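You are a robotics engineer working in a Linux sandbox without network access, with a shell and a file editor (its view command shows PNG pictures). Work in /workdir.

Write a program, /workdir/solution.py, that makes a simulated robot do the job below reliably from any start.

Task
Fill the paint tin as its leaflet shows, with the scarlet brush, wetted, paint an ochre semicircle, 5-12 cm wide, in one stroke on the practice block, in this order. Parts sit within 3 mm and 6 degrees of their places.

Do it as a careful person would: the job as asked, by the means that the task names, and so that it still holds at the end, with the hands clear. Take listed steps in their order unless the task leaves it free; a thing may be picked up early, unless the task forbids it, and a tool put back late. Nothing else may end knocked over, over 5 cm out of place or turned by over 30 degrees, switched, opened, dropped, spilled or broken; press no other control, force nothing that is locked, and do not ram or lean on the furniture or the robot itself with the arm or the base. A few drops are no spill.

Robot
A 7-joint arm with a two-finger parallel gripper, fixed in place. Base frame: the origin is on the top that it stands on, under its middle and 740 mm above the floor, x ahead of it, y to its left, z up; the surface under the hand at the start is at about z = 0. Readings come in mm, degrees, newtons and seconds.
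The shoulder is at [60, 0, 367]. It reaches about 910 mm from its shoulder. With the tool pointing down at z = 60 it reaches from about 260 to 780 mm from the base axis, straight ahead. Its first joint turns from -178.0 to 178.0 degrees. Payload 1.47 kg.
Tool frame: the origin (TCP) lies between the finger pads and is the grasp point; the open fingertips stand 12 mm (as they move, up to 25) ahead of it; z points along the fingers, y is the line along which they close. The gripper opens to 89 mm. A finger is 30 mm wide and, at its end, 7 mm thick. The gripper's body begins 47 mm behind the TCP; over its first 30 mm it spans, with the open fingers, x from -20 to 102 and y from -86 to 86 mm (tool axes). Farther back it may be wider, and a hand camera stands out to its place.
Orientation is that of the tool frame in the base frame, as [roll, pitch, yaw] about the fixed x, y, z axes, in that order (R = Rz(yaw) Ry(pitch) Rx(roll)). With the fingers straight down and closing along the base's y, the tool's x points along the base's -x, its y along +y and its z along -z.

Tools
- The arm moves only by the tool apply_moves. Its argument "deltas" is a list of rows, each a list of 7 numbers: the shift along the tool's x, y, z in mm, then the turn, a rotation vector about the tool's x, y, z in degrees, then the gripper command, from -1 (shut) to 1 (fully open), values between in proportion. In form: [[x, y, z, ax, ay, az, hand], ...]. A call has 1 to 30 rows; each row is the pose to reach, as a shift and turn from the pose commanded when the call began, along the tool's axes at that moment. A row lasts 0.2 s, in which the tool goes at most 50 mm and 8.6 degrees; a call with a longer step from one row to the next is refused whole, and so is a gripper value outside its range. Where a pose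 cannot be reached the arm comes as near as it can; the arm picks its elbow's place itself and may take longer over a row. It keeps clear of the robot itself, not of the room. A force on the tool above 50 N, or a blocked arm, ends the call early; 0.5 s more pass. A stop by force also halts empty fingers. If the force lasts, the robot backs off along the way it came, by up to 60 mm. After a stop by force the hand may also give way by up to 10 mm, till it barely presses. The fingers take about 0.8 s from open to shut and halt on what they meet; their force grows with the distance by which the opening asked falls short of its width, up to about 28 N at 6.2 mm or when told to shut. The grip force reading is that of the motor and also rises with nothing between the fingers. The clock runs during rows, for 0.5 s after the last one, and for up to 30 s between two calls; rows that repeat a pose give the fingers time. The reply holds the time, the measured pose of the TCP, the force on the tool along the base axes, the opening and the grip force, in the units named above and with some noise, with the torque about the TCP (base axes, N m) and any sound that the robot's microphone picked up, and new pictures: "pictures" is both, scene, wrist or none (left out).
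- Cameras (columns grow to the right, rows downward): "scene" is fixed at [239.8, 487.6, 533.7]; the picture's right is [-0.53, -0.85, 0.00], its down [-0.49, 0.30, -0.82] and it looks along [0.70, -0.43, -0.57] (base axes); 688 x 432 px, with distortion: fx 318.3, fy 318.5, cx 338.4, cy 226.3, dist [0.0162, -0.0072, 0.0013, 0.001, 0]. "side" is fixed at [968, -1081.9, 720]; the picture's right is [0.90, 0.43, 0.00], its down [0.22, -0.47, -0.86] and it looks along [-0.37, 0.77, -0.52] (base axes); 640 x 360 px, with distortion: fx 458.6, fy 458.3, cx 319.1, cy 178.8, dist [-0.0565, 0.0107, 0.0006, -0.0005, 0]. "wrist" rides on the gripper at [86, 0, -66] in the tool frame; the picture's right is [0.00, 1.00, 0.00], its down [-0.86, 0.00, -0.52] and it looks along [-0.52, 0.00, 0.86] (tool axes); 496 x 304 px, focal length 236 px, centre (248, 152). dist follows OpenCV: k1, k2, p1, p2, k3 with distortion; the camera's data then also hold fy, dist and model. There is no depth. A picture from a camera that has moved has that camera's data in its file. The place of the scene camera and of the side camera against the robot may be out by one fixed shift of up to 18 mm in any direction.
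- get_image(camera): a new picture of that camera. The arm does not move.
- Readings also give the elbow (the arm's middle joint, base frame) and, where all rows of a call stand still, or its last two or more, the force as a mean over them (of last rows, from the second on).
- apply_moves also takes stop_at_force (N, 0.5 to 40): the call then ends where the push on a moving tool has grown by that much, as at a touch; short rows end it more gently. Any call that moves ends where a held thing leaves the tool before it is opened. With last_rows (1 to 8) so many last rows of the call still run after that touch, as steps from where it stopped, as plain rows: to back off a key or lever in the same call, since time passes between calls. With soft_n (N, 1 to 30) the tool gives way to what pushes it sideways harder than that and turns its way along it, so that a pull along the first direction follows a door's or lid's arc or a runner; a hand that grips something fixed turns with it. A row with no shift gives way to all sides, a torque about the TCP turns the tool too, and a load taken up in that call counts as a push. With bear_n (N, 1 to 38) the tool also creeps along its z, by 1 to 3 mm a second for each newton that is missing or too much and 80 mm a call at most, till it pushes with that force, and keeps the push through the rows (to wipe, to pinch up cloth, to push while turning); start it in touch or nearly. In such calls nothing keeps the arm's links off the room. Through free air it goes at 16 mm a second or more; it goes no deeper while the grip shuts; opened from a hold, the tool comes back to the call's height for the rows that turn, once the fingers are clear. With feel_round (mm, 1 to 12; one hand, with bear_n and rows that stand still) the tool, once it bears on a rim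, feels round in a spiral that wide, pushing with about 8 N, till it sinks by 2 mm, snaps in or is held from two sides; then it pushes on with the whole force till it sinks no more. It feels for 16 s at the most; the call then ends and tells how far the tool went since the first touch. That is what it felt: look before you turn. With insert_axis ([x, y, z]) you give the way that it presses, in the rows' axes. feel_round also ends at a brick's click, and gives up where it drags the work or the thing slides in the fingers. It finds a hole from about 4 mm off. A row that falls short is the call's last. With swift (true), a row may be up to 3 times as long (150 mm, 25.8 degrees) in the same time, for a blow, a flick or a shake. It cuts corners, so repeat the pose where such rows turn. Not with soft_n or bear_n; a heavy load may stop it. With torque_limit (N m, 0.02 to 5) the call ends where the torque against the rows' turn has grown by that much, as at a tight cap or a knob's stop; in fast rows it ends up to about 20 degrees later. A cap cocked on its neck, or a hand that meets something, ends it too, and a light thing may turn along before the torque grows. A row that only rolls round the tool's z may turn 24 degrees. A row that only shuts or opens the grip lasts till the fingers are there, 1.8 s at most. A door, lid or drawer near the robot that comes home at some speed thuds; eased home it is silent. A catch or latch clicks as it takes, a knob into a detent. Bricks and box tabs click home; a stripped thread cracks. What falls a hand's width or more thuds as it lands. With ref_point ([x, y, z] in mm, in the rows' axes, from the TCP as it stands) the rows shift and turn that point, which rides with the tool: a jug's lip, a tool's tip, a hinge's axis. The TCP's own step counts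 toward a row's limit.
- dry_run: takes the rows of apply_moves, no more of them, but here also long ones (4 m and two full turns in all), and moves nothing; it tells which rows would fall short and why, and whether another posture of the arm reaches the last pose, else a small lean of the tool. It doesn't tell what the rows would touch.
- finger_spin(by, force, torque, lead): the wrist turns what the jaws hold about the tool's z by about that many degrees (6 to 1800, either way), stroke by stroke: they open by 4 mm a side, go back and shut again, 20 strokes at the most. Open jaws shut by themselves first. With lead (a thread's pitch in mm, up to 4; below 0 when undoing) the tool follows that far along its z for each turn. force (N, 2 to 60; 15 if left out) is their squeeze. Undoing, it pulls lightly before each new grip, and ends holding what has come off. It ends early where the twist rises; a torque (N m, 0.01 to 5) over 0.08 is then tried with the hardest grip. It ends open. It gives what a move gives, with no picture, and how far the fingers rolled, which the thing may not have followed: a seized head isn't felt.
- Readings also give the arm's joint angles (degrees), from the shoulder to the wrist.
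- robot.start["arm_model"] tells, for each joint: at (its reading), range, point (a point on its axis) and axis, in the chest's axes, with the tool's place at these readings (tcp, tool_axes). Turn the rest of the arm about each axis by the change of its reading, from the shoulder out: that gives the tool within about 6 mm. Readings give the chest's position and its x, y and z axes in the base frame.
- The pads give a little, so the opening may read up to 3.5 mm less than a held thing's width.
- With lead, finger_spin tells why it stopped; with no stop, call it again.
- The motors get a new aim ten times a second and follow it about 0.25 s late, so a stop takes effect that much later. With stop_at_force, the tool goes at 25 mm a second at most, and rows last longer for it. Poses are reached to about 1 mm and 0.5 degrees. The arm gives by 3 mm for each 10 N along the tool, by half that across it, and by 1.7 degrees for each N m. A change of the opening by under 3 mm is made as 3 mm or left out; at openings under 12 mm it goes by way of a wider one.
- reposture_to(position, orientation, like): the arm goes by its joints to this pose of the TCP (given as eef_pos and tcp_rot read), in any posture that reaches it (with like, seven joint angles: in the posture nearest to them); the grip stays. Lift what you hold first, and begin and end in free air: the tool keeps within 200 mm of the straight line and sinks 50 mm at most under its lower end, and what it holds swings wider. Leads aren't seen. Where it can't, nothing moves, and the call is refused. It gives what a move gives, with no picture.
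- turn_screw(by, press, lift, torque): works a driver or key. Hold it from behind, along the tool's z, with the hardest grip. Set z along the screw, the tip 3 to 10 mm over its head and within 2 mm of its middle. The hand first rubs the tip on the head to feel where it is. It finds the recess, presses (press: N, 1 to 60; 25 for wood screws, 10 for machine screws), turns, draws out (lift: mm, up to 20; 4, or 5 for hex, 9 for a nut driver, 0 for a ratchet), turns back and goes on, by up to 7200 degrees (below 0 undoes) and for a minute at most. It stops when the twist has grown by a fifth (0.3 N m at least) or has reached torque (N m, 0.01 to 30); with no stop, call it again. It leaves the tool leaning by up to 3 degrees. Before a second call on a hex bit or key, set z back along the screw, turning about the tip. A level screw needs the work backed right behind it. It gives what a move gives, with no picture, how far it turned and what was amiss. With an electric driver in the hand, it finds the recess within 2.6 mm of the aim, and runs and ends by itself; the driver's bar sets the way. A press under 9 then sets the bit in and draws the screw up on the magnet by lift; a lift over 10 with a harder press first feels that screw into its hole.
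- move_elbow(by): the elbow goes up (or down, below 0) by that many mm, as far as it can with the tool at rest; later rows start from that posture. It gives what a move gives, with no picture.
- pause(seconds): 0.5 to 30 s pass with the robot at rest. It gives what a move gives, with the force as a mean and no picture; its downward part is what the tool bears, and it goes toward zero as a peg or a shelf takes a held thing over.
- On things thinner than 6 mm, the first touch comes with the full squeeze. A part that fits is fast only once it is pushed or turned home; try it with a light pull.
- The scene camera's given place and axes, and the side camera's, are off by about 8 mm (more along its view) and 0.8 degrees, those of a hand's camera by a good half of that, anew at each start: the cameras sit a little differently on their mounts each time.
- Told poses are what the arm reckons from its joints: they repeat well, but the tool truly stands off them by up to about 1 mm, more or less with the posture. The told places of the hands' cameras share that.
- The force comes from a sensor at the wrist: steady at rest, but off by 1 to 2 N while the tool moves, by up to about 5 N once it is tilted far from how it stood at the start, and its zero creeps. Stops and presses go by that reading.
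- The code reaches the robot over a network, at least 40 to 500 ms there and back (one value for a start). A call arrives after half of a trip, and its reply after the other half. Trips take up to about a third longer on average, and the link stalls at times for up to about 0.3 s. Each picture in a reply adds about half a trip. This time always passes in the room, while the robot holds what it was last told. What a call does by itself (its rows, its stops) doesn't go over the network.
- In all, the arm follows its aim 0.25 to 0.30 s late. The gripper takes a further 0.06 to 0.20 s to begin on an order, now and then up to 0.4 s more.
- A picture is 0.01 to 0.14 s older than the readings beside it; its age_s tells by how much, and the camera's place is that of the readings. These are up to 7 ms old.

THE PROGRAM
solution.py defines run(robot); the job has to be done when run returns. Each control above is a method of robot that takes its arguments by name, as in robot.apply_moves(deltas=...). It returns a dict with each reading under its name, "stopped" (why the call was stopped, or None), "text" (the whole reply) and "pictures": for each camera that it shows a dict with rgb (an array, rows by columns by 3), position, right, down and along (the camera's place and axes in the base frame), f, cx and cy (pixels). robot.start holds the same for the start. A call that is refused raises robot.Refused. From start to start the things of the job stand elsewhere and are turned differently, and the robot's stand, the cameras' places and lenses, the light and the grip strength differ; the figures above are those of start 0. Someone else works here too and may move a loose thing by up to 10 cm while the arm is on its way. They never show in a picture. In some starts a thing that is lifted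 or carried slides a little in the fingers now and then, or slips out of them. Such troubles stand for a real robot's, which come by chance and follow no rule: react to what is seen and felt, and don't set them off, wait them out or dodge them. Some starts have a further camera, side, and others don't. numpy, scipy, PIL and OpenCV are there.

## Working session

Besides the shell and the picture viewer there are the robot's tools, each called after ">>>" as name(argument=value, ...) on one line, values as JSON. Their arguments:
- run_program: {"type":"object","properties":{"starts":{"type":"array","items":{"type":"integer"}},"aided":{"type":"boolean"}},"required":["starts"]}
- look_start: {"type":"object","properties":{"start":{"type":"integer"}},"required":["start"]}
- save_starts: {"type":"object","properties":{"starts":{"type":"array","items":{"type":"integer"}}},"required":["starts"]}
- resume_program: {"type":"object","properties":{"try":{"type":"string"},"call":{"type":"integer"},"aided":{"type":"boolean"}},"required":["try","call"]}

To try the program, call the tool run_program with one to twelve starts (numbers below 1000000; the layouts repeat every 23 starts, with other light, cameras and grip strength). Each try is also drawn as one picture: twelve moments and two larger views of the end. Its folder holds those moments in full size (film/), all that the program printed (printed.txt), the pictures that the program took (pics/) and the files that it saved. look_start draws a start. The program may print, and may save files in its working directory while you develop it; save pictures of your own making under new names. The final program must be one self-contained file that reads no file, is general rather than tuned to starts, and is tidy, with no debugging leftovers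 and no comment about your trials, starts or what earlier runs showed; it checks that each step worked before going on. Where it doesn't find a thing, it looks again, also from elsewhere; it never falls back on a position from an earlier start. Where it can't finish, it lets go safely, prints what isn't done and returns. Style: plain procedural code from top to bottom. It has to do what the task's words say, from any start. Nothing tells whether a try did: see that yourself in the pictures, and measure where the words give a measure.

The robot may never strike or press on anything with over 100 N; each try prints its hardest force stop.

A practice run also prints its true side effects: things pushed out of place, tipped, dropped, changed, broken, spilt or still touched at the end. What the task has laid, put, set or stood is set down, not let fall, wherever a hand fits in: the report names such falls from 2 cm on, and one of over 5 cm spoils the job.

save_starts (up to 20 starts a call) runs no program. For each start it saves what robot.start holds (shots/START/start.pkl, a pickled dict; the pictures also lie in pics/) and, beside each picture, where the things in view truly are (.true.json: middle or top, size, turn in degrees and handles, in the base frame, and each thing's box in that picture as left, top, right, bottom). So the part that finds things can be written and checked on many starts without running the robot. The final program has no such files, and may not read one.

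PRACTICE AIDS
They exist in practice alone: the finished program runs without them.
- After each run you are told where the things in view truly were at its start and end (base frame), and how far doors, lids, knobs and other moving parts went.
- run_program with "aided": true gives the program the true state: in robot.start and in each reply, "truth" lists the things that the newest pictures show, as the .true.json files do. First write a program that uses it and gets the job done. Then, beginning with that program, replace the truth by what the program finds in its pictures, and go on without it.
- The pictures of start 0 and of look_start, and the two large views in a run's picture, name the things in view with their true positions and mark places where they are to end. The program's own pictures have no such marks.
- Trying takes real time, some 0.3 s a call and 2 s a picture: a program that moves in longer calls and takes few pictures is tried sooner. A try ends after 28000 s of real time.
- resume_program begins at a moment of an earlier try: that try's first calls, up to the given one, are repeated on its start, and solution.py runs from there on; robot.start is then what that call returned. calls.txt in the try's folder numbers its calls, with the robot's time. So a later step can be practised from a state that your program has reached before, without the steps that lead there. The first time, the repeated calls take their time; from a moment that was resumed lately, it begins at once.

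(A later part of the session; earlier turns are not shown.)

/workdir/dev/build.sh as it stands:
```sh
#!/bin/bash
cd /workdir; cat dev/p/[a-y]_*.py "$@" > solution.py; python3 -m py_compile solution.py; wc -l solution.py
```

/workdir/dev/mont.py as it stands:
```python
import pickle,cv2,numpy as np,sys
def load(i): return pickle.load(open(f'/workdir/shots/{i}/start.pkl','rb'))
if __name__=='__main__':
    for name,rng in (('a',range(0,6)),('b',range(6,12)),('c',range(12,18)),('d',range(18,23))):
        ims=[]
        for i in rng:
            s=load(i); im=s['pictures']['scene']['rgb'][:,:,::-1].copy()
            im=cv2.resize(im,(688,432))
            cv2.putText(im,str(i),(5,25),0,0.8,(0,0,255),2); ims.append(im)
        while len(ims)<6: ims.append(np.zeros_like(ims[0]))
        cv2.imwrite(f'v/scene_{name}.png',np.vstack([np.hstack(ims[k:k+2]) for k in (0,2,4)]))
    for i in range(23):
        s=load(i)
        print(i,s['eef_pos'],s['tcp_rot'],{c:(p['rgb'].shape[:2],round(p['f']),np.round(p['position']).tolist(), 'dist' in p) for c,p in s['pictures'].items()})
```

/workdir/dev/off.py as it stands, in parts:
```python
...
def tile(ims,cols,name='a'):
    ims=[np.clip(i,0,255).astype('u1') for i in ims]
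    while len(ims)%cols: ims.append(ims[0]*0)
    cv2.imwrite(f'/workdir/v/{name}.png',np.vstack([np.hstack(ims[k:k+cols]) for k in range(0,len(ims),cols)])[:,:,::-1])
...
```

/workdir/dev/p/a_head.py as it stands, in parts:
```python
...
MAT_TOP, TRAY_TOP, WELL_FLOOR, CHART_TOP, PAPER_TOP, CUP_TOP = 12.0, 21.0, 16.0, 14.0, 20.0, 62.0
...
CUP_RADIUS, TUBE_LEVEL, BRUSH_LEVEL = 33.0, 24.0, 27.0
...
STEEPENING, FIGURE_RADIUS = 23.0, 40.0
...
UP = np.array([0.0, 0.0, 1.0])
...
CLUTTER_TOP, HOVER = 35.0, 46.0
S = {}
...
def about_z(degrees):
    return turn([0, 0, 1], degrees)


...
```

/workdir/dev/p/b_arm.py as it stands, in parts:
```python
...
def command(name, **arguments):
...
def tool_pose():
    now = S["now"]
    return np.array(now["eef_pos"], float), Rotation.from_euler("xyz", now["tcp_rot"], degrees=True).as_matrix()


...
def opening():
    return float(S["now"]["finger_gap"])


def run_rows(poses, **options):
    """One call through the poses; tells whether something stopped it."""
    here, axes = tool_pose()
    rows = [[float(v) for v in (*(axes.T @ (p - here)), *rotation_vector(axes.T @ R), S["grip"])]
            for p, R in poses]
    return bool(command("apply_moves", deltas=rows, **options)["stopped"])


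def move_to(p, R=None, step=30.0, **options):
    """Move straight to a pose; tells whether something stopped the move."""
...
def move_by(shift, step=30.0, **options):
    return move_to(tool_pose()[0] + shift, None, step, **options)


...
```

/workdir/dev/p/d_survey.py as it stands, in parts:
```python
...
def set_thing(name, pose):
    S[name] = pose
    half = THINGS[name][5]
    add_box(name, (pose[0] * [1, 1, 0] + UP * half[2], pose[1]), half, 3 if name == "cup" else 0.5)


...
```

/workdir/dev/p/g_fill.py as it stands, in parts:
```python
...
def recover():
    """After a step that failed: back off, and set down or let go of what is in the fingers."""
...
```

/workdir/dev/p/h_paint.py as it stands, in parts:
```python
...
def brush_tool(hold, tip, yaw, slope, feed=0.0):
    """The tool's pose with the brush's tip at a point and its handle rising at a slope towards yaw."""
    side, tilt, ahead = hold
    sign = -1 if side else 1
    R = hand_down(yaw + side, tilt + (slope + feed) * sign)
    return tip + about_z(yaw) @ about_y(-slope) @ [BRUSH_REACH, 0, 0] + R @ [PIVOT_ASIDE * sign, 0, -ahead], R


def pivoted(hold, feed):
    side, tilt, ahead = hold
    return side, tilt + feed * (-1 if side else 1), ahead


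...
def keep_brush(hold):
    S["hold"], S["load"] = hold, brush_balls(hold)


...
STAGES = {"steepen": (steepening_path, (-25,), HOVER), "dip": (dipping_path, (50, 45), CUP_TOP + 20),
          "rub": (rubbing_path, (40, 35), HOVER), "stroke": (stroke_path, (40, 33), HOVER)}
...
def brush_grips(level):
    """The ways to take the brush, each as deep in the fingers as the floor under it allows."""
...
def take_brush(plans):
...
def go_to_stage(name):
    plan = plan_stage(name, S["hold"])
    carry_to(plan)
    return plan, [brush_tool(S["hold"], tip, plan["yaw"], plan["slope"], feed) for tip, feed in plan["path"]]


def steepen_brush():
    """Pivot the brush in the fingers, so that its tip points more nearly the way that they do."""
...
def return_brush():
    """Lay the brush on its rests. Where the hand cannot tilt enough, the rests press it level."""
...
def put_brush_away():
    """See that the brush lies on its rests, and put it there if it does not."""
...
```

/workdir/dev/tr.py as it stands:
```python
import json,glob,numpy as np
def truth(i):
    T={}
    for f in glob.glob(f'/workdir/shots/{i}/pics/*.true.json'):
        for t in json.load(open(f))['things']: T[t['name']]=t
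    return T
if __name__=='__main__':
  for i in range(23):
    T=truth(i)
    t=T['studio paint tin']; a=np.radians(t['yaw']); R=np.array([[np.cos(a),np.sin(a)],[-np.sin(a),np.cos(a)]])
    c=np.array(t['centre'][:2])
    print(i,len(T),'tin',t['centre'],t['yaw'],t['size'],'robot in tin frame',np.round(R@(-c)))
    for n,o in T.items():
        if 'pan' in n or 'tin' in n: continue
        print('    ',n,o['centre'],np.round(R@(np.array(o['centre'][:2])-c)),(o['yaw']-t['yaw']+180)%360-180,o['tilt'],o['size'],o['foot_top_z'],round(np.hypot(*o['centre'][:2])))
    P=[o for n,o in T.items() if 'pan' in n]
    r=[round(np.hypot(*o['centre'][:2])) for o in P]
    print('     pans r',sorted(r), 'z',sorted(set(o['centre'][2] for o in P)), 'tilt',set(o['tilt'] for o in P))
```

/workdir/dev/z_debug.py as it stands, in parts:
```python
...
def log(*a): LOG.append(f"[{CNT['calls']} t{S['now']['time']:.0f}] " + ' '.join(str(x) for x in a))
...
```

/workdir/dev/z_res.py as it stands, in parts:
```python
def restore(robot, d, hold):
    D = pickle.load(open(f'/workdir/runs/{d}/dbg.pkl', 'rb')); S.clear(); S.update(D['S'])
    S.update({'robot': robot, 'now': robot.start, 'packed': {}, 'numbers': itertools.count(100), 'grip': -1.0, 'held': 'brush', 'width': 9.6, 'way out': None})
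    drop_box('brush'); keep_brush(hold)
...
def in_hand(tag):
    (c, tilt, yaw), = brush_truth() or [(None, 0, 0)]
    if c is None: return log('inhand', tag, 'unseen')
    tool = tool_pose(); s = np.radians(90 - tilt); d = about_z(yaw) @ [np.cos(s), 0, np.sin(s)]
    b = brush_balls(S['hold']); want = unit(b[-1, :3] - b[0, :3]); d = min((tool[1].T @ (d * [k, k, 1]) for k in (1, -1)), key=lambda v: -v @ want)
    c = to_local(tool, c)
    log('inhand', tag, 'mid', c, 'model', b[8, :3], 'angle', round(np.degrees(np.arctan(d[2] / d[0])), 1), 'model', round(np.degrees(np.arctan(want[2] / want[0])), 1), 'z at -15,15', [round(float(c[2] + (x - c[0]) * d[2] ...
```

```bash
cd /workdir && cat dev/p/a_head.py dev/p/h_paint.py
```

```text
"""Fill the paint tin as its leaflet shows, then paint an ochre semicircle on the practice block.

Lengths are in mm and angles in degrees. A pose is a pair (position, rotation matrix) in the base
frame. The tin's own frame has x along the rows of wells and y towards the open lid.
"""
import itertools

import cv2
import numpy as np
from scipy.ndimage import binary_fill_holes, distance_transform_edt, gaussian_filter1d
from scipy.optimize import least_squares, linear_sum_assignment
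from scipy.spatial.transform import Rotation

# The leaflet's order: the row by the hinge from left to right, then the front row, then the tube.
NAMES = ["lemon yellow", "yellow ochre", "orange", "cadmium red", "rose", "violet",
         "cobalt blue", "turquoise", "sap green", "burnt umber", "lamp black", "chinese white"]
COLOURS = np.array([[235, 215, 30], [190, 140, 45], [238, 110, 20], [210, 35, 30], [225, 90, 160],
                    [95, 45, 150], [35, 70, 185], [25, 150, 155], [60, 135, 35], [100, 58, 35],
                    [35, 35, 38], [235, 235, 228]], float)
HUES = np.array([60, 38, 20, 0, -45, -105, -129, -175, 108])
OCHRE, UMBER, BLACK, WHITE = 1, 9, 10, 11
EDGE_CONTRAST = 1.2
MAT_GREY = (105, 113, 110)

# Sizes of the things. Heights count from the table top.
MAT_TOP, TRAY_TOP, WELL_FLOOR, CHART_TOP, PAPER_TOP, CUP_TOP = 12.0, 21.0, 16.0, 14.0, 20.0, 62.0
TRAY = np.array([79.15, 60.05])
WELLS = np.array([[-59.5 + 23.8 * i, y] for y in (36.0, -10.0) for i in range(6)])
SWATCHES = np.array([[-59.7 + 23.9 * i, y, CHART_TOP] for y in (160.2, 105.0) for i in range(6)])
GROOVE = np.array([0.0, -46.5])
PAN, PAINT, LETTERING, STRIPE = np.array([9.5, 15.0, 5.5]), (8.2, 13.7), 2.0, -2.2
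BLOCK = np.array([85.0, 62.5])
CUP_RADIUS, TUBE_LEVEL, BRUSH_LEVEL = 33.0, 24.0, 27.0
TUBE_RADIUS, BAND, GROOVE_LEVEL = 4.5, 45.0, 20.5
RESTS = {"tube": ((-35.5, 35.5), (4.5, 10, 12.5)), "brush": ((-31, 49), (6, 15, 14))}

# The brush pivots about a point that far from its tip, and that far from the middle of the pads.
BRUSH_REACH, PIVOT_ASIDE = 87.0, 9.0
STEEPENING, FIGURE_RADIUS = 23.0, 40.0
BENCH_LOW, BENCH_HIGH, LEAFLET_LEAN = (-450, -310), (450, 290), 25.0

# The hand: its camera, and how far the fingertips stand ahead of the TCP at each opening.
CAMERA_AT = np.array([86.0, 0.0, -66.0])
CAMERA_AXES = Rotation.from_matrix([[0, -0.8557, -0.5175], [1, 0, 0], [0, -0.5175, 0.8557]]).as_matrix()
TIP_GAPS, TIP_AHEAD = [0, 9, 19, 30, 40, 50, 70, 89], [24.5, 25.2, 25.3, 25.0, 24.1, 22.9, 19.0, 12.0]
UP = np.array([0.0, 0.0, 1.0])

# Things are carried with their lowest point at HOVER, over everything but the cup.
CLUTTER_TOP, HOVER = 35.0, 46.0

S = {}


class Trouble(Exception):
    """A step did not work out; the caller may look again and retry."""


# ---------------------------------------------------------------- geometry

def turn(axis, degrees):
    return cv2.Rodrigues(np.asarray(axis, float) * np.radians(degrees))[0]


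def about_x(degrees):
    return turn([1, 0, 0], degrees)


def about_y(degrees):
    return turn([0, 1, 0], degrees)


def about_z(degrees):
    return turn([0, 0, 1], degrees)


def rotation_vector(R):
    return Rotation.from_matrix(R).as_rotvec(degrees=True)


def unit(v):
    return np.asarray(v, float) / np.linalg.norm(v)


def wrap(degrees, period=360):
    return (degrees + period / 2) % period - period / 2


def heading(v):
    return float(np.degrees(np.arctan2(v[1], v[0])))


def hand_down(yaw, tilt=0.0):
    """Fingers down with the camera on the side that yaw points to; a positive tilt lifts the camera."""
    return about_z(yaw) @ np.diag([1.0, -1.0, -1.0]) @ about_y(tilt)


def flat_pose(x, y, yaw, z=0.0):
    return np.array([x, y, z], float), about_z(yaw)


def to_base(pose, points):
    return np.asarray(points, float) @ pose[1].T + pose[0]


def to_local(pose, points):
    return (np.asarray(points, float) - pose[0]) @ pose[1]


def grid_points(*axes):
    return np.array(list(itertools.product(*axes)), float)


def tip_ahead(gap):
    return float(np.interp(gap, TIP_GAPS, TIP_AHEAD))


# ---------------------------------------------------------------- painting
#
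# A hold on the brush is (side, tilt, ahead): side 0 has the camera towards the handle's end and 180
# towards the tip, tilt is the tool's tilt at which the brush lies level, and the brush crosses the
# fingers that far ahead of the TCP. The brush pivots between the pads under a push of a few newtons,
# and does so smoothly when it lies deep in them. So its tip is kept on a surface by rolling the hand
# steadily about the pivot, by the "feed".

def brush_tool(hold, tip, yaw, slope, feed=0.0):
    """The tool's pose with the brush's tip at a point and its handle rising at a slope towards yaw."""
    side, tilt, ahead = hold
    sign = -1 if side else 1
    R = hand_down(yaw + side, tilt + (slope + feed) * sign)
    return tip + about_z(yaw) @ about_y(-slope) @ [BRUSH_REACH, 0, 0] + R @ [PIVOT_ASIDE * sign, 0, -ahead], R


def pivoted(hold, feed):
    side, tilt, ahead = hold
    return side, tilt + feed * (-1 if side else 1), ahead


def brush_balls(hold):
    along = np.arange(0, 201, 12.5)
    return np.c_[to_local(brush_tool(hold, np.zeros(3), 0, 0), np.outer(along, [1, 0, 0])), np.minimum(along / 3, 5)]


def keep_brush(hold):
    S["hold"], S["load"] = hold, brush_balls(hold)


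def lying_brush_tool(hold, pose, level):
    return brush_tool(hold, to_base(pose, [-100, 0, level]), heading(pose[1][:, 0]), 0)


def steepening_path(yaw):
    """Each path is a list of (tip, feed). This one presses the handle's end on a free place."""
    tip = S["free place"] + 2.5 * UP - about_z(yaw) @ about_y(25) @ [200, 0, 0]
    return [(tip, -feed) for feed in np.linspace(0, STEEPENING + 1.5, 13)]


def dipping_path(yaw):
    return [(S["cup"][0] - about_z(yaw) @ [11, 0, 0] + UP * 30, 0)]


def rubbing_path(yaw):
    return [(to_base(well_pose(OCHRE), [0, 5 * np.sin(k * np.pi / 4), PAN[2]]), 2 + k / 5) for k in range(25)]


def stroke_path(yaw):
    """The semicircle: over the arc and back along the straight side, a little away from the arm if that is near."""
    centre, R = S["block"]
    R = R @ about_z(180 * (R[:, 0] @ S["tin"][1][:, 0] < 0))
    outward = ((centre - S["shoulder"]) * [1, 1, 0]) @ R
    shift = np.clip(unit(outward) * np.clip(380 - np.linalg.norm(outward), 0, 36), -20, 20)
    arc = [[-np.cos(angle), np.sin(angle) - 0.5, 0] for angle in np.linspace(0, np.pi, 17)]
    side = [[x, -0.5, 0] for x in np.linspace(1, -1, 9)]
    points = to_base((centre + UP * PAPER_TOP, R), shift + FIGURE_RADIUS * np.array(arc[:1] + arc + side + side[-1:]))
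    return list(zip(points, np.r_[0, np.linspace(4, 23, len(points) - 1)]))


# For each stage: its path, the slopes that suit it, and the height from which the brush comes down.
STAGES = {"steepen": (steepening_path, (-25,), HOVER), "dip": (dipping_path, (50, 45), CUP_TOP + 20),
          "rub": (rubbing_path, (40, 35), HOVER), "stroke": (stroke_path, (40, 33), HOVER)}


def plan_stage(name, hold):
    """The direction and slope of the brush in which the arm best does a stage, or None."""
    path_for, slopes, top = STAGES[name]
    load, plans = brush_balls(hold), []
    for slope, yaw in itertools.product(slopes, range(0, 360, 20)):
        path = path_for(yaw)
        poses = [brush_tool(hold, tip, yaw, slope, feed) for tip, feed in path[::3] + path[-1:]]
        raised = load[to_base(poses[0], load[:, :3])[:, 2] > top + 20]
        room = min(hand_room(*pose, 10, ("clutter",), raised) for pose in poses)
        reach = plan_reach(*poses[0], 10, (), load, top) if room > 3 else None
        end = reach and follow_poses(reach["hover"], poses, 10, ("clutter",), room=1)
        if within_limits(end, 8) and within_limits(reach["hover"], 8):
            cost = awkwardness(reach["hover"]) + awkwardness(end) + 3 * (slopes[0] - slope) + 2 * max(0, 20 - room)
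            plans.append({**reach, "yaw": yaw, "slope": slope, "path": path, "cost": cost})
    return min(plans, key=lambda plan: plan["cost"] + 0.5 * effort(plan["hover"]), default=None)


def brush_grips(level):
    """The ways to take the brush, each as deep in the fingers as the floor under it allows."""
    floor, plans = max(levels_near(S["brush"][0], 20)), []
    for side, tilt in ((180, 0), (180, 10), (0, -10), (0, 0), (0, 10), (0, 20), (0, 25), (0, 31)):
        p, R = lying_brush_tool((side, tilt, tip_ahead(10)), S["brush"], level)
        depth = min(12, (p[2] - lowest(R, 10) - floor - 1.5) / -R[2, 2])
        hold = side, tilt, tip_ahead(10) - depth
        reach = plan_reach(*lying_brush_tool(hold, S["brush"], level), 30, ("brush",), brush_balls(hold))
        if depth > 1 and reach is not None:
            plans.append({**reach, "hold": hold, "cost": 2 * awkwardness(reach["hover"]) + 3 * (12 - depth)})
    return plans


def painting_grips():
    """The grips in which all stages can be done once the brush is steepened in the fingers."""
    plans = []
    for plan in brush_grips(BRUSH_LEVEL):
        stages = [plan_stage(name, pivoted(plan["hold"], feed - STEEPENING))
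                  for name, feed in (("dip", 0), ("rub", 0), ("stroke", 6))]
        if all(stages):
            plans.append({**plan, "cost": plan["cost"] + sum(stage["cost"] for stage in stages)})
    return plans


def brush_level():
    """The height of the brush's middle: on its rests, or on whatever it lies on."""
    x, y, _ = to_local(S["brush home"], S["brush"][0])
    if abs(x) < 30 and abs(y) < 5 and S["brush"][1][:, 0] @ S["brush home"][1][:, 0] > 0.99:
        return BRUSH_LEVEL
    return max(levels_near(S["brush"][0], 5)) + 5


def take_brush(plans):
    if not plans:
        raise Trouble("no way to hold the brush")
    plan = min(plans, key=lambda option: option["cost"])
    score, pose = refine_thing("brush", [hover_over(plan)], S["brush"], brush_level())
    if score < 0.35 or abs(to_local(S["brush"], pose[0])[1]) > 4:
        raise Trouble("the brush is no longer as it was")
    drop_box("brush")
    take(plan, 9.7)
    S["held"] = "brush"
    keep_brush(plan["hold"])


def go_to_stage(name):
    plan = plan_stage(name, S["hold"])
    carry_to(plan)
    return plan, [brush_tool(S["hold"], tip, plan["yaw"], plan["slope"], feed) for tip, feed in plan["path"]]


def steepen_brush():
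    """Pivot the brush in the fingers, so that its tip points more nearly the way that they do."""
    for S["free place"] in free_places(60)[:12]:
        if plan_stage("steepen", S["hold"]) is not None:
            break
    plan, poses = go_to_stage("steepen")
    if move_to(*poses[0], 8, stop_at_force=8) or run_rows(poses, stop_at_force=15):
        raise Trouble("the brush did not pivot")
    keep_brush(pivoted(S["hold"], -STEEPENING))
    withdraw()


def wet_brush():
    plan, (pose,) = go_to_stage("dip")
    move_to(pose[0] + plan["lift"], pose[1])
    if move_to(*pose, 5, stop_at_force=4):
        raise Trouble("the brush met something in the cup")
    command("pause", seconds=1.5)
    check_hold()
    withdraw(10)


def take_up_paint():
    """Feel for the ochre paint with the tip, and rub on it."""
    find_tin_again()
    plan, _ = go_to_stage("rub")
    paint, yaw, slope = plan["path"][0][0], plan["yaw"], plan["slope"]
    high = touch_down(*brush_tool(S["hold"], paint, yaw, slope), 2, 9)
    if abs(high) > 8:
        raise Trouble("the tip did not meet the paint where it should")
    keep_brush(pivoted(S["hold"], -np.degrees(high / BRUSH_REACH / np.cos(np.radians(slope)))))
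    run_rows([brush_tool(S["hold"], tip, yaw, slope, feed) for tip, feed in plan["path"]], stop_at_force=15)
    keep_brush(pivoted(S["hold"], plan["path"][-1][1] - 1))
    move_by(UP * (HOVER - paint[2] + 3), 8)
    S["way out"] = None


def make_stroke():
    find_again("block", 230)
    plan, poses = go_to_stage("stroke")
    move_to(poses[0][0] + 7 * UP, poses[0][1], 10)
    lifted = poses[-1][0] + 6 * UP, poses[-1][1]
    stopped = run_rows(poses + [lifted], stop_at_force=20)
    keep_brush(pivoted(S["hold"], plan["path"][-1][1] - 1))
    move_by(UP * (HOVER - PAPER_TOP))
    S["way out"] = None
    if stopped:
        raise Trouble("the stroke was cut short")


def return_brush():
    """Lay the brush on its rests. Where the hand cannot tilt enough, the rests press it level."""
    side, level_at, ahead = S["hold"]
    for tilt in level_at + np.array(sorted(range(-45, 46, 3), key=abs)):
        reach = plan_reach(*lying_brush_tool((side, tilt, ahead), S["brush home"], BRUSH_LEVEL), 26, (), S["load"])
        if reach is not None and hand_room(*reach["tool"], 10, ("clutter",)) > 1:
            carry_to(reach)
            touch_down(*reach["tool"], 4 if tilt == level_at else 11, 1.5)
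            let_go(26)
            return set_thing("brush", S["brush home"])
    raise Trouble("the brush's rests cannot be reached")


def put_brush_away():
    """See that the brush lies on its rests, and put it there if it does not."""
    find_again("brush", 200)
    if brush_level() == BRUSH_LEVEL:
        return True
    take_brush(brush_grips(brush_level()))
    return_brush()
    return False


def semicircle_shows():
    """Whether a closed line of paint, of the width asked for, shows on the block."""
    set_opening(89)
    rgb, visible = seen_at(find_again("block", 230), level_grid(S["block"], 4 - BLOCK, BLOCK - 4, PAPER_TOP, 1))
    line = visible & (warmth(rgb) > np.percentile(warmth(rgb)[visible], 30) + 0.06)
    enclosed = binary_fill_holes(line | ~visible) & ~line & visible
    return enclosed.sum() > 400 and 50 < np.count_nonzero(line.sum(axis=0) > 3) < 120


def paint():
    """One try at the semicircle: True once it shows on the block."""
    if semicircle_shows():
        return True
    find_again("cup", 190)
    if not put_brush_away():
        return False
    take_brush(painting_grips())
    steepen_brush()
    wet_brush()
    take_up_paint()
    make_stroke()
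    return_brush()
    return semicircle_shows()
```

```bash
cd /workdir && cat dev/p/b_arm.py dev/p/y_main.py dev/z_debug.py dev/z_res.py
```

```text
# ---------------------------------------------------------------- arm model

def learn_arm(start):
    model, chest = start["arm_model"], np.array(start["chest position"])
    S["arm"] = {"at": np.array(model["at"]), "range": np.array(model["range"]),
                "point": np.array(model["point"]) + chest,
                "axis": np.array([unit(a) for a in model["axis"]]),
                "tcp": np.array(model["tcp"]) + chest,
                "tool": Rotation.from_matrix(np.array(model["tool_axes"]).T).as_matrix()}
    S["shoulder"] = S["arm"]["point"][1]


def forward(q):
    """The tool's position and rotation, and each joint's point and axis."""
    arm, R, t = S["arm"], np.eye(3), np.zeros(3)
    points, axes = np.empty((7, 3)), np.empty((7, 3))
    for i in range(7):
        points[i], axes[i] = R @ arm["point"][i] + t, R @ arm["axis"][i]
        R = R @ turn(arm["axis"][i], q[i] - arm["at"][i])
        t = points[i] - R @ arm["point"][i]
    return R @ arm["tcp"] + t, R @ arm["tool"], points, axes


def solve_near(p, R, seed, tidy=False):
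    """Joint angles for a pose, from a seed; tidy also brings the elbow over the arm's plane."""
    q, weight = np.array(seed, float), np.array([0, 0, 1, 0, 0.25, 0, 0])
    for step in range(45):
        here, axes_now, points, axes = forward(q)
        error = np.r_[p - here, 200 * cv2.Rodrigues(R @ axes_now.T)[0].ravel()]
        miss = np.linalg.norm(error)
        if miss < 0.2 and (not tidy or step > 10):
            return q
        if step > 20 and miss > 15:
            return None
        J = np.r_[np.cross(axes, here - points).T, 200 * axes.T]
        change = np.degrees(J.T @ np.linalg.solve(J @ J.T + 16 * np.eye(6), error))
        if tidy and step < 14:
            null = np.linalg.svd(J)[2][-1]
            change -= null * np.clip(0.7 * (null @ (weight * q)) / (null @ (weight * null) + 0.02), -10, 10)
        q += change * min(1.0, 25 / max(np.abs(change).max(), 1e-9))
    return None


def within_limits(q, margin=4.0):
    low, high = S["arm"]["range"].T
    return q is not None and np.all(q > low + margin) and np.all(q < high - margin) and q[3] > 28


def postures(p, R):
    """The elbow-up postures that reach a pose, the plainest first."""
    wrist = p - 247 * R[:, 2] - S["shoulder"]
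    if np.linalg.norm(wrist) > 715:
        return []
    found, steep = [], R[2, 2] < -0.9
    for fifth, sixth in ((0, 30 * steep), (90, 60), (-90, 60)):
        if steep and any(abs(q[2]) < 15 for q in found):
            break
        q = np.array([heading(wrist), 25, 0, 120, fifth, sixth, 0.0])
        M = forward(q)[1].T @ R
        q[6] = np.degrees(np.arctan2(M[1, 0] - M[0, 1], M[0, 0] + M[1, 1]))
        q = solve_near(p, R, q, tidy=True)
        if q is not None:
            q[::2] = wrap(q[::2])
            if within_limits(q) and abs(q[2]) < 60 and all(np.abs(q - k).max() > 15 for k in found):
                found.append(q)
    return sorted(found, key=awkwardness)


def awkwardness(q):
    return (0.3 * abs(q[2]) + 0.15 * abs(q[4]) + max(0, 55 - q[3]) + 2 * max(0, q[3] - 170)
            + 0.5 * max(0, abs(q[2]) - 25) + max(0, abs(q[6]) - 150) + max(0, abs(q[4]) - 150) + max(0, -q[5] - 75))


# ---------------------------------------------------------------- obstacles

def add_box(name, pose, half, margin=1.0):
    S["boxes"][name] = (np.array(pose[0], float), np.array(pose[1], float), np.array(half, float), margin)
    S["packed"] = {}


def drop_box(name):
    S["boxes"].pop(name, None)
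    S["packed"] = {}


def box_between(name, frame, low, high, margin=1.0):
    low, high = np.array(low, float), np.array(high, float)
    add_box(name, (to_base(frame, (low + high) / 2), frame[1]), (high - low) / 2, margin)


def room_around(balls, ignore=()):
    """The least free distance between balls (x, y, z, radius) and the known obstacles."""
    key = tuple(ignore)
    if key not in S["packed"]:
        kept = [box for name, box in S["boxes"].items() if name not in ignore]
        S["packed"][key] = [np.array(column) for column in zip(*kept)]
    centre, axes, half, margin = S["packed"][key]
    over = np.abs((balls[None, :, :3] - centre[:, None]) @ axes) - half[:, None]
    distance = np.linalg.norm(np.maximum(over, 0), axis=2) + np.minimum(over.max(axis=2), 0)
    return float((distance - balls[:, 3] - margin[:, None]).min())


def hand_balls(gap):
    """Balls in the tool frame that cover the hand at an opening."""
    key = round(gap)
    if key not in S["hands"]:
        tip, half = tip_ahead(key), key / 2
        side = [[x, half + y, tip - z, 0] for x in (-15, -7.5, 0, 7.5, 15)
                for y, z in ((0, 0), (7, 0), (0, 7), (7, 7), (0, 16), (13, 16), (13, 30), (0, 30))]
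        side += [[x, half + 8, tip - 48, 12] for x in (-8, 8)]
        side += [[0, half * 0.85 + 26, tip - 60, 13], [0, half * 0.72 + 43, tip - 78, 14]]
        side += [[x, y, -49, 3] for x in (-23, 23) for y in (0, 25, 49)]
        side += [[0, 26, -74, 29], [0, 22, -106, 35], [0, 16, -136, 40]]
        middle = [[91, 0, -83, 24], [60, 0, -108, 14], [-42, 0, -102, 30],
                  [0, 0, -172, 52], [0, 0, -215, 46], [0, 0, -255, 48]]
        S["hands"][key] = np.r_[side, np.array(side) * [1, -1, 1, 1], middle]
    return S["hands"][key]


def hand_room(p, R, gap, ignore=(), load=None):
    balls = hand_balls(gap) if load is None else np.r_[hand_balls(gap), load]
    return room_around(np.c_[balls[:, :3] @ R.T + p, balls[:, 3]], ignore)


def arm_room(points):
    along = np.linspace(0, 1, 5)[:, None]
    return room_around(np.c_[points[5] + along * (points[3] - points[5]), [68, 78, 72, 72, 80]], ("column",))


def posture_room(q, gap, ignore=(), load=None):
    p, R, points, _ = forward(q)
    return min(hand_room(p, R, gap, ignore, load), arm_room(points))


def posture_for(p, R, gap, ignore=(), load=None, room=0.0):
    """A posture for the pose in which hand and arm are free, or None."""
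    if hand_room(p, R, gap, ignore, load) >= room:
        for q in postures(p, R):
            if arm_room(forward(q)[2]) >= 0:
                return q
    return None


def follow_poses(q, poses, gap, ignore=(), load=None, room=0.0):
    """The posture after passing through the poses from q, or None if one is blocked or out of reach."""
    for p, R in poses:
        q = solve_near(p, R, q)
        if not within_limits(q, 2) or posture_room(q, gap, ignore, load) < room:
            return None
    return q


def stand_obstacles():
    base = flat_pose(0, 0, 0)
    box_between("table", base, [-2000, -2000, -100], [2000, 2000, 0])
    box_between("stand", base, [-141, -132, 67], [141, 219, 101], 4)
    box_between("foot", base, [-100, -100, 0], [100, 110, 70], 4)
    box_between("column", base, [-15, -75, 100], [135, 75, 470], 8)
    box_between("post", base, [-135, 140, 100], [-65, 210, 900], 8)


# ---------------------------------------------------------------- moving

def command(name, **arguments):
    try:
        reply = getattr(S["robot"], name)(**arguments)
    except S["robot"].Refused as refusal:
        raise Trouble(f"{name} was refused: {refusal}")
    S["now"] = reply
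    return reply


def tool_pose():
    now = S["now"]
    return np.array(now["eef_pos"], float), Rotation.from_euler("xyz", now["tcp_rot"], degrees=True).as_matrix()


def joints():
    return np.array(S["now"]["joint angles"], float)


def opening():
    return float(S["now"]["finger_gap"])


def run_rows(poses, **options):
    """One call through the poses; tells whether something stopped it."""
    here, axes = tool_pose()
    rows = [[float(v) for v in (*(axes.T @ (p - here)), *rotation_vector(axes.T @ R), S["grip"])]
            for p, R in poses]
    return bool(command("apply_moves", deltas=rows, **options)["stopped"])


def move_to(p, R=None, step=30.0, **options):
    """Move straight to a pose; tells whether something stopped the move."""
    while True:
        here, axes = tool_pose()
        spin = rotation_vector(axes.T @ (axes if R is None else R))
        count = int(max(1, np.ceil(np.linalg.norm(p - here) / step), np.ceil(np.linalg.norm(spin) / 7)))
        parts = [i / count for i in range(1, min(count, 29) + 1)]
        poses = [(here + (p - here) * t, axes @ turn(spin, t)) for t in parts + parts[-1:]]
        stopped = run_rows(poses, **options)
        if stopped or count <= 29:
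            return stopped


def move_by(shift, step=30.0, **options):
    return move_to(tool_pose()[0] + shift, None, step, **options)


def set_opening(gap):
    S["grip"] = float(np.clip(gap / 44.5 - 1, -1, 1))
    run_rows([tool_pose()] * 2)


def way_is_free(route, gap, load):
    """Whether the straight joint moves through the postures keep off all obstacles."""
    first, last = (posture_room(q, gap, (), load) for q in (route[0], route[-1]))
    start, end = forward(route[0])[0], forward(route[-1])[0]
    for a, b in zip(route, route[1:]):
        count = int(np.ceil(np.abs((b - a) * [3, 3, 2, 2, 1, 1, 0.5]).max() / 4)) + 1
        for t in np.arange(1, count + 1) / count:
            q = a + t * (b - a)
            p = forward(q)[0]
            need = min(7, first - 1 + 0.1 * np.linalg.norm(p - start), last - 1 + 0.1 * np.linalg.norm(p - end))
            if posture_room(q, gap, (), load) < need:
                return False
    return True


def plan_way(begin, goal, gap, load):
    """Postures from begin to goal, over the lowest of several arches that is free."""
    start, end = forward(begin)[0], forward(goal)[0]
    count = int(np.ceil(np.abs((goal - begin) * [1 / 30, 1 / 25, 1 / 45, 1 / 40, 1 / 60, 1 / 45, 1 / 400]).max()))
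    for lift, pull in ((0, 0), (20, 0), (45, 0), (45, 70), (90, 0), (90, 90), (160, 60), (160, 170), (240, 220)):
        parts = [i / count for i in range(1, count)]
        route = [begin]
        for t in ([0] + parts + [1] if lift else parts):
            q = begin + t * (goal - begin)
            p, R = forward(q)[:2]
            outward = (p - S["shoulder"]) * [1, 1, 0]
            p = p - unit(outward) * np.clip(np.linalg.norm(outward) - 330, 0, pull)
            p[2] = start[2] + t * (end[2] - start[2]) + lift
            route.append(solve_near(p, R, q))
        route.append(goal)
        if all(within_limits(q, 1) for q in route[1:]) and way_is_free(route, gap, load):
            return route[1:]
    return None


def swing_to(q, gap, load):
    """Go by the joints to a posture, or if that is refused, straight to its pose; tells whether it was stopped."""
    p, R = forward(q)[:2]
    try:
        return bool(command("reposture_to", position=p.tolist(), like=q.tolist(),
                            orientation=Rotation.from_matrix(R).as_euler("xyz", degrees=True).tolist())["stopped"])
    except Trouble:
        here, axes = tool_pose()
        spin = rotation_vector(axes.T @ R)
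        way = [(here + (p - here) * t, axes @ turn(spin, t)) for t in np.linspace(0.1, 1, 10)]
        if follow_poses(joints(), way, gap, (), load) is None:
            raise
        return move_to(p, R, 20)


def travel(goal):
    """Go through free air to a posture, with whatever is held."""
    begin, gap, load = joints(), opening(), S["load"]
    route = plan_way(begin, goal, gap, load)
    if route is None:
        middle = np.array([(begin[0] + goal[0]) / 2, 0, 0, 130, 0, 50, (begin[6] + goal[6]) / 2])
        legs = plan_way(begin, middle, gap, load), plan_way(middle, goal, gap, load)
        if None in legs:
            raise Trouble("no free way")
        route = legs[0] + legs[1]
    for q in route:
        if swing_to(q, gap, load):
            raise Trouble("something stopped the arm on its way")


def effort(q):
    return awkwardness(q) + 0.12 * np.abs((q - joints()) * [1, 1, 1, 1, 1, 1, 0.6]).max()


# ---------------------------------------------------------------- the job

def begin(robot):
    S.clear()
    S.update({"robot": robot, "now": robot.start, "grip": 1.0, "load": None, "held": None, "way out": None,
              "boxes": {}, "packed": {}, "hands": {}, "mount": np.zeros(6), "edges": pan_edges(),
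              "seated": set(), "pans": [], "numbers": itertools.count(), "chance": np.random.default_rng(0)})
    learn_arm(robot.start)
    stand_obstacles()


def get_bearings():
    """Find the tin, settle the camera's mounting on it, and go over the bench round it."""
    set_tin(find_tin())
    room_obstacles()
    set_tin(calibrate(S["tin"]))
    room_obstacles()
    S["survey"] = views = survey(300)
    S["white"] = white_balance(views)
    find_mat(views)
    for name in THINGS:
        frame = S["tin"][0] * [1, 1, 0], S["tin"][1]
        pose = locate_thing(name, views, frame, 450) or locate_thing(name, survey(240), frame, 450)
        if pose is None:
            raise Trouble(f"the {name} was not found")
        set_thing(name, pose)
    for name in RESTS:
        note_rests(name)
    S["tube level"], S["brush home"] = TUBE_LEVEL, S["brush"]
    keep_above(CLUTTER_TOP)
    examine_spots(loose_spots(views), lambda: len(S["pans"]) == len(NAMES))
    return True


def stand_clear():
    withdraw()
    for height in (150, 80, 40):
        p, R = tool_pose()
        q = follow_poses(joints(), [(p + UP * height * t, R) for t in (0.3, 0.6, 1)], opening(), ("clutter",))
        if q is not None:
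            move_by(UP * height)
            return


def run(robot):
    begin(robot)
    steps = [("finding the things", get_bearings, 2)]
    steps += [(f"the {name} pan", fill_well, 12, i) for i, name in enumerate(NAMES)]
    steps += [("the tube", stow_tube, 8), ("the semicircle", paint, 6), ("putting the brush back", put_brush_away, 4)]
    for done, (_, *step) in enumerate(steps):
        if not keep_trying(*step):
            print("Not done: " + ", ".join(name for name, *_ in steps[done:]))
            break
    else:
        print("The tin is filled and the semicircle is painted.")
    try:
        if S["held"] is not None:
            recover()
        stand_clear()
    except Trouble as trouble:
        print(f"The hand could not be moved clear: {trouble}")


# ======== debugging hooks (development only)
import time, pickle, traceback
np.set_printoptions(suppress=True, precision=1, linewidth=170)
LOG = []; TR = {}; VIEWS = []; CNT = {'calls': 0}
def log(*a): LOG.append(f"[{CNT['calls']} t{S['now']['time']:.0f}] " + ' '.join(str(x) for x in a))
def tl(p): return to_local(S['tin'], p).round(1)
def nearest_truth(p):
    c = [(np.linalg.norm(np.array(t['centre'])[:2] - p[:2]), n) for n, t in TR.items()]
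    if not c: return ''
    d, n = min(c); t = TR[n]
    return f"| {n[:14]} d{np.array(t['centre']) - p} tilt {t['tilt']} yaw {t['yaw']}"
def hook(name, after):
    f = globals()[name]
    def g(*a, **k):
        try: r = f(*a, **k)
        except Trouble as e:
            log(name, 'TROUBLE', e); raise
        if after: after(r, *a, **k)
        return r
    globals()[name] = g
def _cmd(r, name, **k):
    CNT['calls'] += 1
    for t in r.get('truth') or []: TR[t['name']] = t
    if r['stopped'] and not k.get('stop_at_force'): log('STOPPED', name, r['stopped'])
    if r.get('sound'): log('SOUND', r['sound'])
hook('command', _cmd)
def _look(v):
    VIEWS.append({**{k: x for k, x in v.items() if k != 'slopes'}, 'rgb': v['rgb'].astype('u1'), 'truth': dict(TR), 'call': CNT['calls'], 'tin': S.get('tin'), 'seated': set(S['seated'])}); v['n'] = len(VIEWS) - 1
hook('look', _look)
hook('examine', lambda r, p: log('examine', tl(p), f'v{len(VIEWS)-1}', None if r is None else (r['colour'], round(tilt_of(r['pose'])), round(heading(r['pose'][1][:, 0]))), '' if r is None else nearest_truth(r['pose'][0])))
hook('lettering_shades', lambda r, v, p: log('lettering', np.round(r, 3).tolist(), f"v{v['n']}"))
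hook('check_pan', lambda r, pan, v: log('check_pan', pan['colour'], f"v{v['n']}", round(heading(pan['pose'][1][:, 0]), 1), nearest_truth(pan['pose'][0])))
hook('turning_plan', lambda r, pan: log('turning', pan['colour'], round(tilt_of(pan['pose'])), r and (np.round(r['grip'], 1).tolist(), r['laying tilt'], r['gap'], round(r['cost'], 1), r['hover'].round())))
def _mv(r, p, R=None, step=30, **k):
    if k.get('stop_at_force'): log('  down err(tool)', tool_pose()[1].T @ (tool_pose()[0] - p), 'rot', rotation_vector(R.T @ tool_pose()[1]) if R is not None else '', 'stopped' if r else '')
hook('move_to', _mv)
hook('take', lambda r, reach, w: log('took', opening(), S['now']['grasp_force']))
def brush_truth():
    r = S['robot'].get_image(camera='wrist')
    return [(t['centre'], t['tilt'], t['yaw']) for t in r.get('truth') or [] if 'scarlet' in t['name']]
hook('take_brush', lambda r, l: log('brush grip', np.round(S['hold'], 1).tolist(), joints().round()))
hook('go_to_stage', lambda r, n: log('stage', n, r[0]['yaw'], r[0]['slope'], round(r[0]['cost']), r[0]['hover'].round(), np.round(S['hold'], 1).tolist()))
hook('run_rows', lambda r, poses, **k: k.get('stop_at_force', 0) >= 15 and log('rows', r, S['now']['wrist_force'], tool_pose()[0] - poses[-1][0]))
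def _shows(r):
    log('painted', r, f'v{len(VIEWS)-1}'); v = {**VIEWS[-1], 'rgb': VIEWS[-1]['rgb']}
    cv2.imwrite('blk.png', seen_at(v, level_grid(S['block'], -BLOCK, BLOCK, PAPER_TOP, 0.5))[0][:, :, ::-1].astype('u1'))
hook('semicircle_shows', _shows)
hook('find_again', lambda r, n, d: log('found', n, tl(S[n][0]), round(heading(S[n][1][:, 0]), 1), f"v{r['n']}", nearest_truth(S[n][0])))
hook('refine_thing', lambda r, n, vs, p, z=None, **k: z and log('refine', n, round(r[0], 2), to_local(p, r[1][0])))
hook('touch_down', lambda r, *a: log('touch', round(r, 2), S['now']['wrist_force'], opening()))
hook('check_tin', lambda r, v: log('tin', r, S['tin'][0], round(heading(S['tin'][1][:, 0]), 2), f"v{v['n']}"))
hook('sits_in_well', lambda r, i, v: log('sits', i, r, flat_pan([v], well_pose(i)[0], 3.2, [well_pose(i)[0][2] - PAN[2]])[1][0] - well_pose(i)[0], nearest_truth(well_pose(i)[0])))
hook('measure_tube', lambda r, v, g, l: log('tube', f"v{v['n']}", r and (tl(r[0][0]), round(heading(r[0][1][:, 0]), 1), round(r[1], 1)), r and nearest_truth(r[0][0])))
hook('set_aside', lambda r, *a: log('aside', tl(r)))
hook('search_for_pans', lambda r, *a: log('searched'))
hook('travel', lambda r, q: np.abs(joints() - q).max() > 12 and log('posture off', q, joints()))
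hook('get_bearings', lambda r: log('bearings', S['mount'], [tl(S[n][0])[:2] for n in THINGS]))
_print = print
def print(*a): log('PRINT', *a); _print(f"[{CNT['calls']}]", *a)
_run = run
def run(robot):
    t0 = time.time()
    try: _run(robot)
    except Exception: _print(traceback.format_exc()[-900:])
    open('log.txt', 'w').write('\n'.join(LOG) + '\n')
    pickle.dump({'views': VIEWS, 'S': {k: v for k, v in S.items() if k not in ('robot', 'now', 'survey', 'numbers', 'packed')}}, open('dbg.pkl', 'wb'))
    _print('real', round(time.time() - t0), 'cpu', round(time.process_time()), 'calls', CNT['calls'], 'looks', len(VIEWS))

def restore(robot, d, hold):
    D = pickle.load(open(f'/workdir/runs/{d}/dbg.pkl', 'rb')); S.clear(); S.update(D['S'])
    S.update({'robot': robot, 'now': robot.start, 'packed': {}, 'numbers': itertools.count(100), 'grip': -1.0, 'held': 'brush', 'width': 9.6, 'way out': None})
    drop_box('brush'); keep_brush(hold)
def show_block():
    v = look_at(S['block'][0] + UP * 20, 200)
    g = level_grid(S['block'], -BLOCK, BLOCK, PAPER_TOP, 0.33)
    cv2.imwrite('blk.png', seen_at(v, g)[0][:, :, ::-1].astype('u1'))
def in_hand(tag):
    (c, tilt, yaw), = brush_truth() or [(None, 0, 0)]
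    if c is None: return log('inhand', tag, 'unseen')
    tool = tool_pose(); s = np.radians(90 - tilt); d = about_z(yaw) @ [np.cos(s), 0, np.sin(s)]
    b = brush_balls(S['hold']); want = unit(b[-1, :3] - b[0, :3]); d = min((tool[1].T @ (d * [k, k, 1]) for k in (1, -1)), key=lambda v: -v @ want)
    c = to_local(tool, c)
    log('inhand', tag, 'mid', c, 'model', b[8, :3], 'angle', round(np.degrees(np.arctan(d[2] / d[0])), 1), 'model', round(np.degrees(np.arctan(want[2] / want[0])), 1), 'z at -15,15', [round(float(c[2] + (x - c[0]) * d[2] / d[0]), 1) for x in (-15, 15)], opening())
```

```bash
cd /workdir && cat dev/off.py | head -40; cat > dev/lay2.py <<'E'
exec(open('/workdir/dev/off.py').read())
L=pickle.load(open(glob.glob(f'/workdir/runs/{sys.argv[1]}*/layers.pkl')[0],'rb'))
tile([cv2.resize(L[int(k)],None,fx=2,fy=2) for k in sys.argv[2:]],2)
E
python3 dev/lay2.py 023 1 4 5 6
```

```text
import sys,glob,pickle,time
sys.path.insert(0,'/workdir/dev')
for f in sorted(glob.glob('/workdir/dev/p/[a-y]_*.py')): exec(compile(open(f).read(),f,'exec'))
from mont import load
from tr import truth
np.set_printoptions(suppress=True,precision=2,linewidth=170)
def offline(i):
    s=load(i); S.clear(); S.update(now=s, grip=1.0, load=None, boxes={}, packed={}, hands={}, mount=np.zeros(6), seated=set(), pans=[], chance=np.random.default_rng(0), edges=pan_edges())
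    learn_arm(s); stand_obstacles(); return s

import json
def data(i):
    f=sorted(glob.glob(f'/workdir/runs/*_start{i}/data.pkl'))[-1]; D=pickle.load(open(f,'rb')); offline(i); S['mount']=D['mount']; set_tin(D['tin'])
    for v in D['survey']+D['cup']+[v for n,vs in D['close'] for v in vs]: v['rgb']=v['rgb'].astype('f4')
    S['white']=white_balance(D['survey'])
    return D
def picview(d,n,gap=88.8):
    p=json.load(open(f'{d}/pics/{n}_wrist.json')); p['rgb']=cv2.imread(f'{d}/pics/{n}_wrist.png')[:,:,::-1]
    v=make_view(p); R=v['told'][1]@CAMERA_AXES.T
    return hand_view(p,(v['told'][0]-R@CAMERA_AT,R),gap)
def picnames(d): return sorted(f.split('/')[-1].split('_')[0] for f in glob.glob(d+'/pics/*_wrist.png'))
def tile(ims,cols,name='a'):
    ims=[np.clip(i,0,255).astype('u1') for i in ims]
    while len(ims)%cols: ims.append(ims[0]*0)
    cv2.imwrite(f'/workdir/v/{name}.png',np.vstack([np.hstack(ims[k:k+cols]) for k in range(0,len(ims),cols)])[:,:,::-1])
def dbg(d):
    D=pickle.load(open(glob.glob(f'/workdir/runs/{d}*/dbg.pkl')[-1],'rb')); S.clear(); S.update(D['S']); S['packed']={}; S['numbers']=itertools.count(100)
    for v in D['views']: v['rgb']=v['rgb'].astype('f4')
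    return D['views']
```

View /workdir/v/a.png

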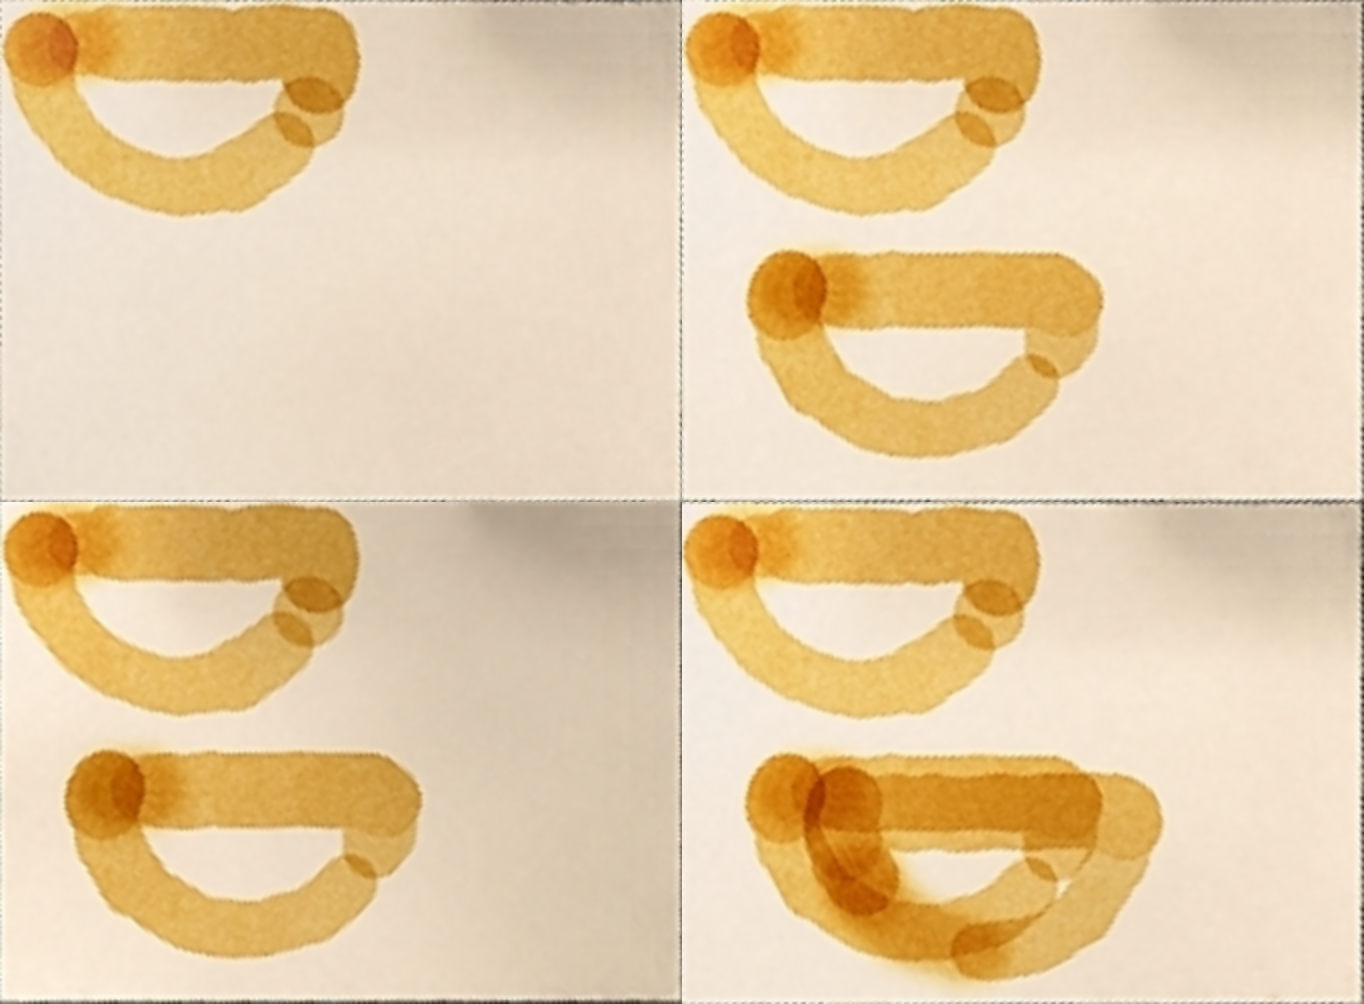

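```bash
cd /workdir && cat > dev/z_e.py <<'E'

def still_path(yaw):
    return [(S['block'][0] + UP * PAPER_TOP, f) for f in np.linspace(0, 30, 11)]
STAGES['stroke'] = (still_path, (40,), HOVER)
def ft():
    n = S['now']; return np.array(n['wrist_force']), np.array(n['ft_torque'])
def probe(lateral):
    plan, poses = go_to_stage("stroke"); yaw, slope = plan['yaw'], plan['slope']; c = plan['path'][0][0]; Z = about_z(yaw)
    p, R = brush_tool(S['hold'], c + UP * 7, yaw, slope, 0); move_to(p, R, 10); command('pause', seconds=0.5); F0, T0 = ft(); in_hand('free')
    for k, f in enumerate(np.arange(0, 33, 1.5)):
        a = k * 0.45
        tip = c + lateral * Z @ [np.cos(a) - 1, np.sin(a), 0]
        pose = brush_tool(S['hold'], tip, yaw, slope, f)
        run_rows([pose], stop_at_force=20); F, T = ft(); F = Z.T @ (F - F0); T = Z.T @ (T - T0)
        log(f"feed {f:4.1f} hold {pivoted(S['hold'], f)[1]:5.1f} dir {np.degrees(a) + 90:4.0f} F", F, 'T', (T * 1000).round(), 'dz', round(tool_pose()[0][2] - pose[0][2], 1), opening(), S['now']['grasp_force'])
    keep_brush(pivoted(S["hold"], f - 1))
    move_by(UP * (HOVER - PAPER_TOP)); S["way out"] = None; command('pause', seconds=0.5); F, T = ft(); log('free', Z.T @ (F - F0), (Z.T @ (T - T0) * 1000).round()); in_hand('after')
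def _run(robot):
    global STEEPENING
    restore(robot, '020_start14', (180, 10, 20.21)); S['held'] = S['load'] = None; S['grip'] = opening() / 44.5 - 1
    set_thing('brush', S['brush home'])
    for lateral in (0, 20, 20):
        try:
            put_brush_away(); take_brush([p for p in brush_grips(BRUSH_LEVEL) if p['hold'][:2] == (180, 0)]); in_hand('taken'); steepen_brush(); probe(lateral); return_brush()
        except Trouble as e: log('X', e); recover()
E
dev/build.sh dev/z_debug.py dev/z_res.py dev/z_e.py
```

```text
2077 solution.py
```

>>> resume_program(try="020_start14", call=466, aided=true)

```text
start 14: the program ran to its end; ended at 1057 s after 167 calls; force stops 0; side effects: none; picture: runs/024_start14/film.png
truly, at the start (base frame, mm): studio paint tin middle [230.0, 410.0, 17.0], turned -90.0 degrees; lemon yellow whole pan middle [259.0, 586.0, 18.0], turned -14.0 degrees; yellow ochre whole pan middle [174.0, 787.0, 18.0], turned 66.0 degrees; orange whole pan middle [482.0, 433.0, 10.0], turned 6.0 degrees; cadmium red whole pan middle [355.0, 697.0, 18.0], turned 29.0 degrees; rose whole pan middle [132.0, 606.0, 10.0], turned -7.0 degrees; violet whole pan middle [177.0, 678.0, 18.0], turned 28.0 degrees; cobalt blue whole pan middle [262.0, 777.0, 18.0], turned -131.0 degrees; turquoise whole pan middle [251.0, 672.0, 18.0], turned 18.0 degrees; sap green whole pan middle [90.0, 343.0, 6.0], turned 45.0 degrees; burnt umber whole pan middle [192.0, 585.0, 18.0], turned 73.0 degrees; lamp black whole pan middle [99.0, 727.0, 6.0], turned 50.0 degrees; chinese white whole pan middle [312.0, 530.0, 18.0], turned 42.0 degrees; travel brush tube middle [381.0, 610.0, 24.0], turned -90.0 degrees; scarlet brush middle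 [320.0, 135.0, 27.0], turned 90.0 degrees; practice block middle [220.0, 205.0, 16.0], turned -90.0 degrees
truly, at the end (base frame, mm): studio paint tin middle [229.0, 410.0, 17.0], turned -90.0 degrees; lemon yellow whole pan middle [264.0, 469.0, 22.0], turned -90.0 degrees; yellow ochre whole pan middle [264.0, 446.0, 22.0], turned 89.0 degrees; orange whole pan middle [265.0, 422.0, 22.0], turned 90.0 degrees; cadmium red whole pan middle [265.0, 397.0, 22.0], turned 90.0 degrees; rose whole pan middle [265.0, 374.0, 22.0], turned -90.0 degrees; violet whole pan middle [265.0, 350.0, 22.0], turned -90.0 degrees; cobalt blue whole pan middle [219.0, 470.0, 22.0], turned -90.0 degrees; turquoise whole pan middle [219.0, 446.0, 22.0], turned 90.0 degrees; sap green whole pan middle [219.0, 421.0, 22.0], turned 90.0 degrees; burnt umber whole pan middle [219.0, 398.0, 22.0], turned -90.0 degrees; lamp black whole pan middle [219.0, 373.0, 22.0], turned 90.0 degrees; chinese white whole pan middle [219.0, 351.0, 22.0], turned -90.0 degrees; travel brush tube middle [183.0, 410.0, 21.0], turned -90.0 degrees; scarlet brush middle [319.0, 135.0, 27.0], turned 89.0 degrees; practice block middle [220.0, 206.0, 16.0], turned -90.0 degrees
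real 271 cpu 7 calls 158 looks 6
```

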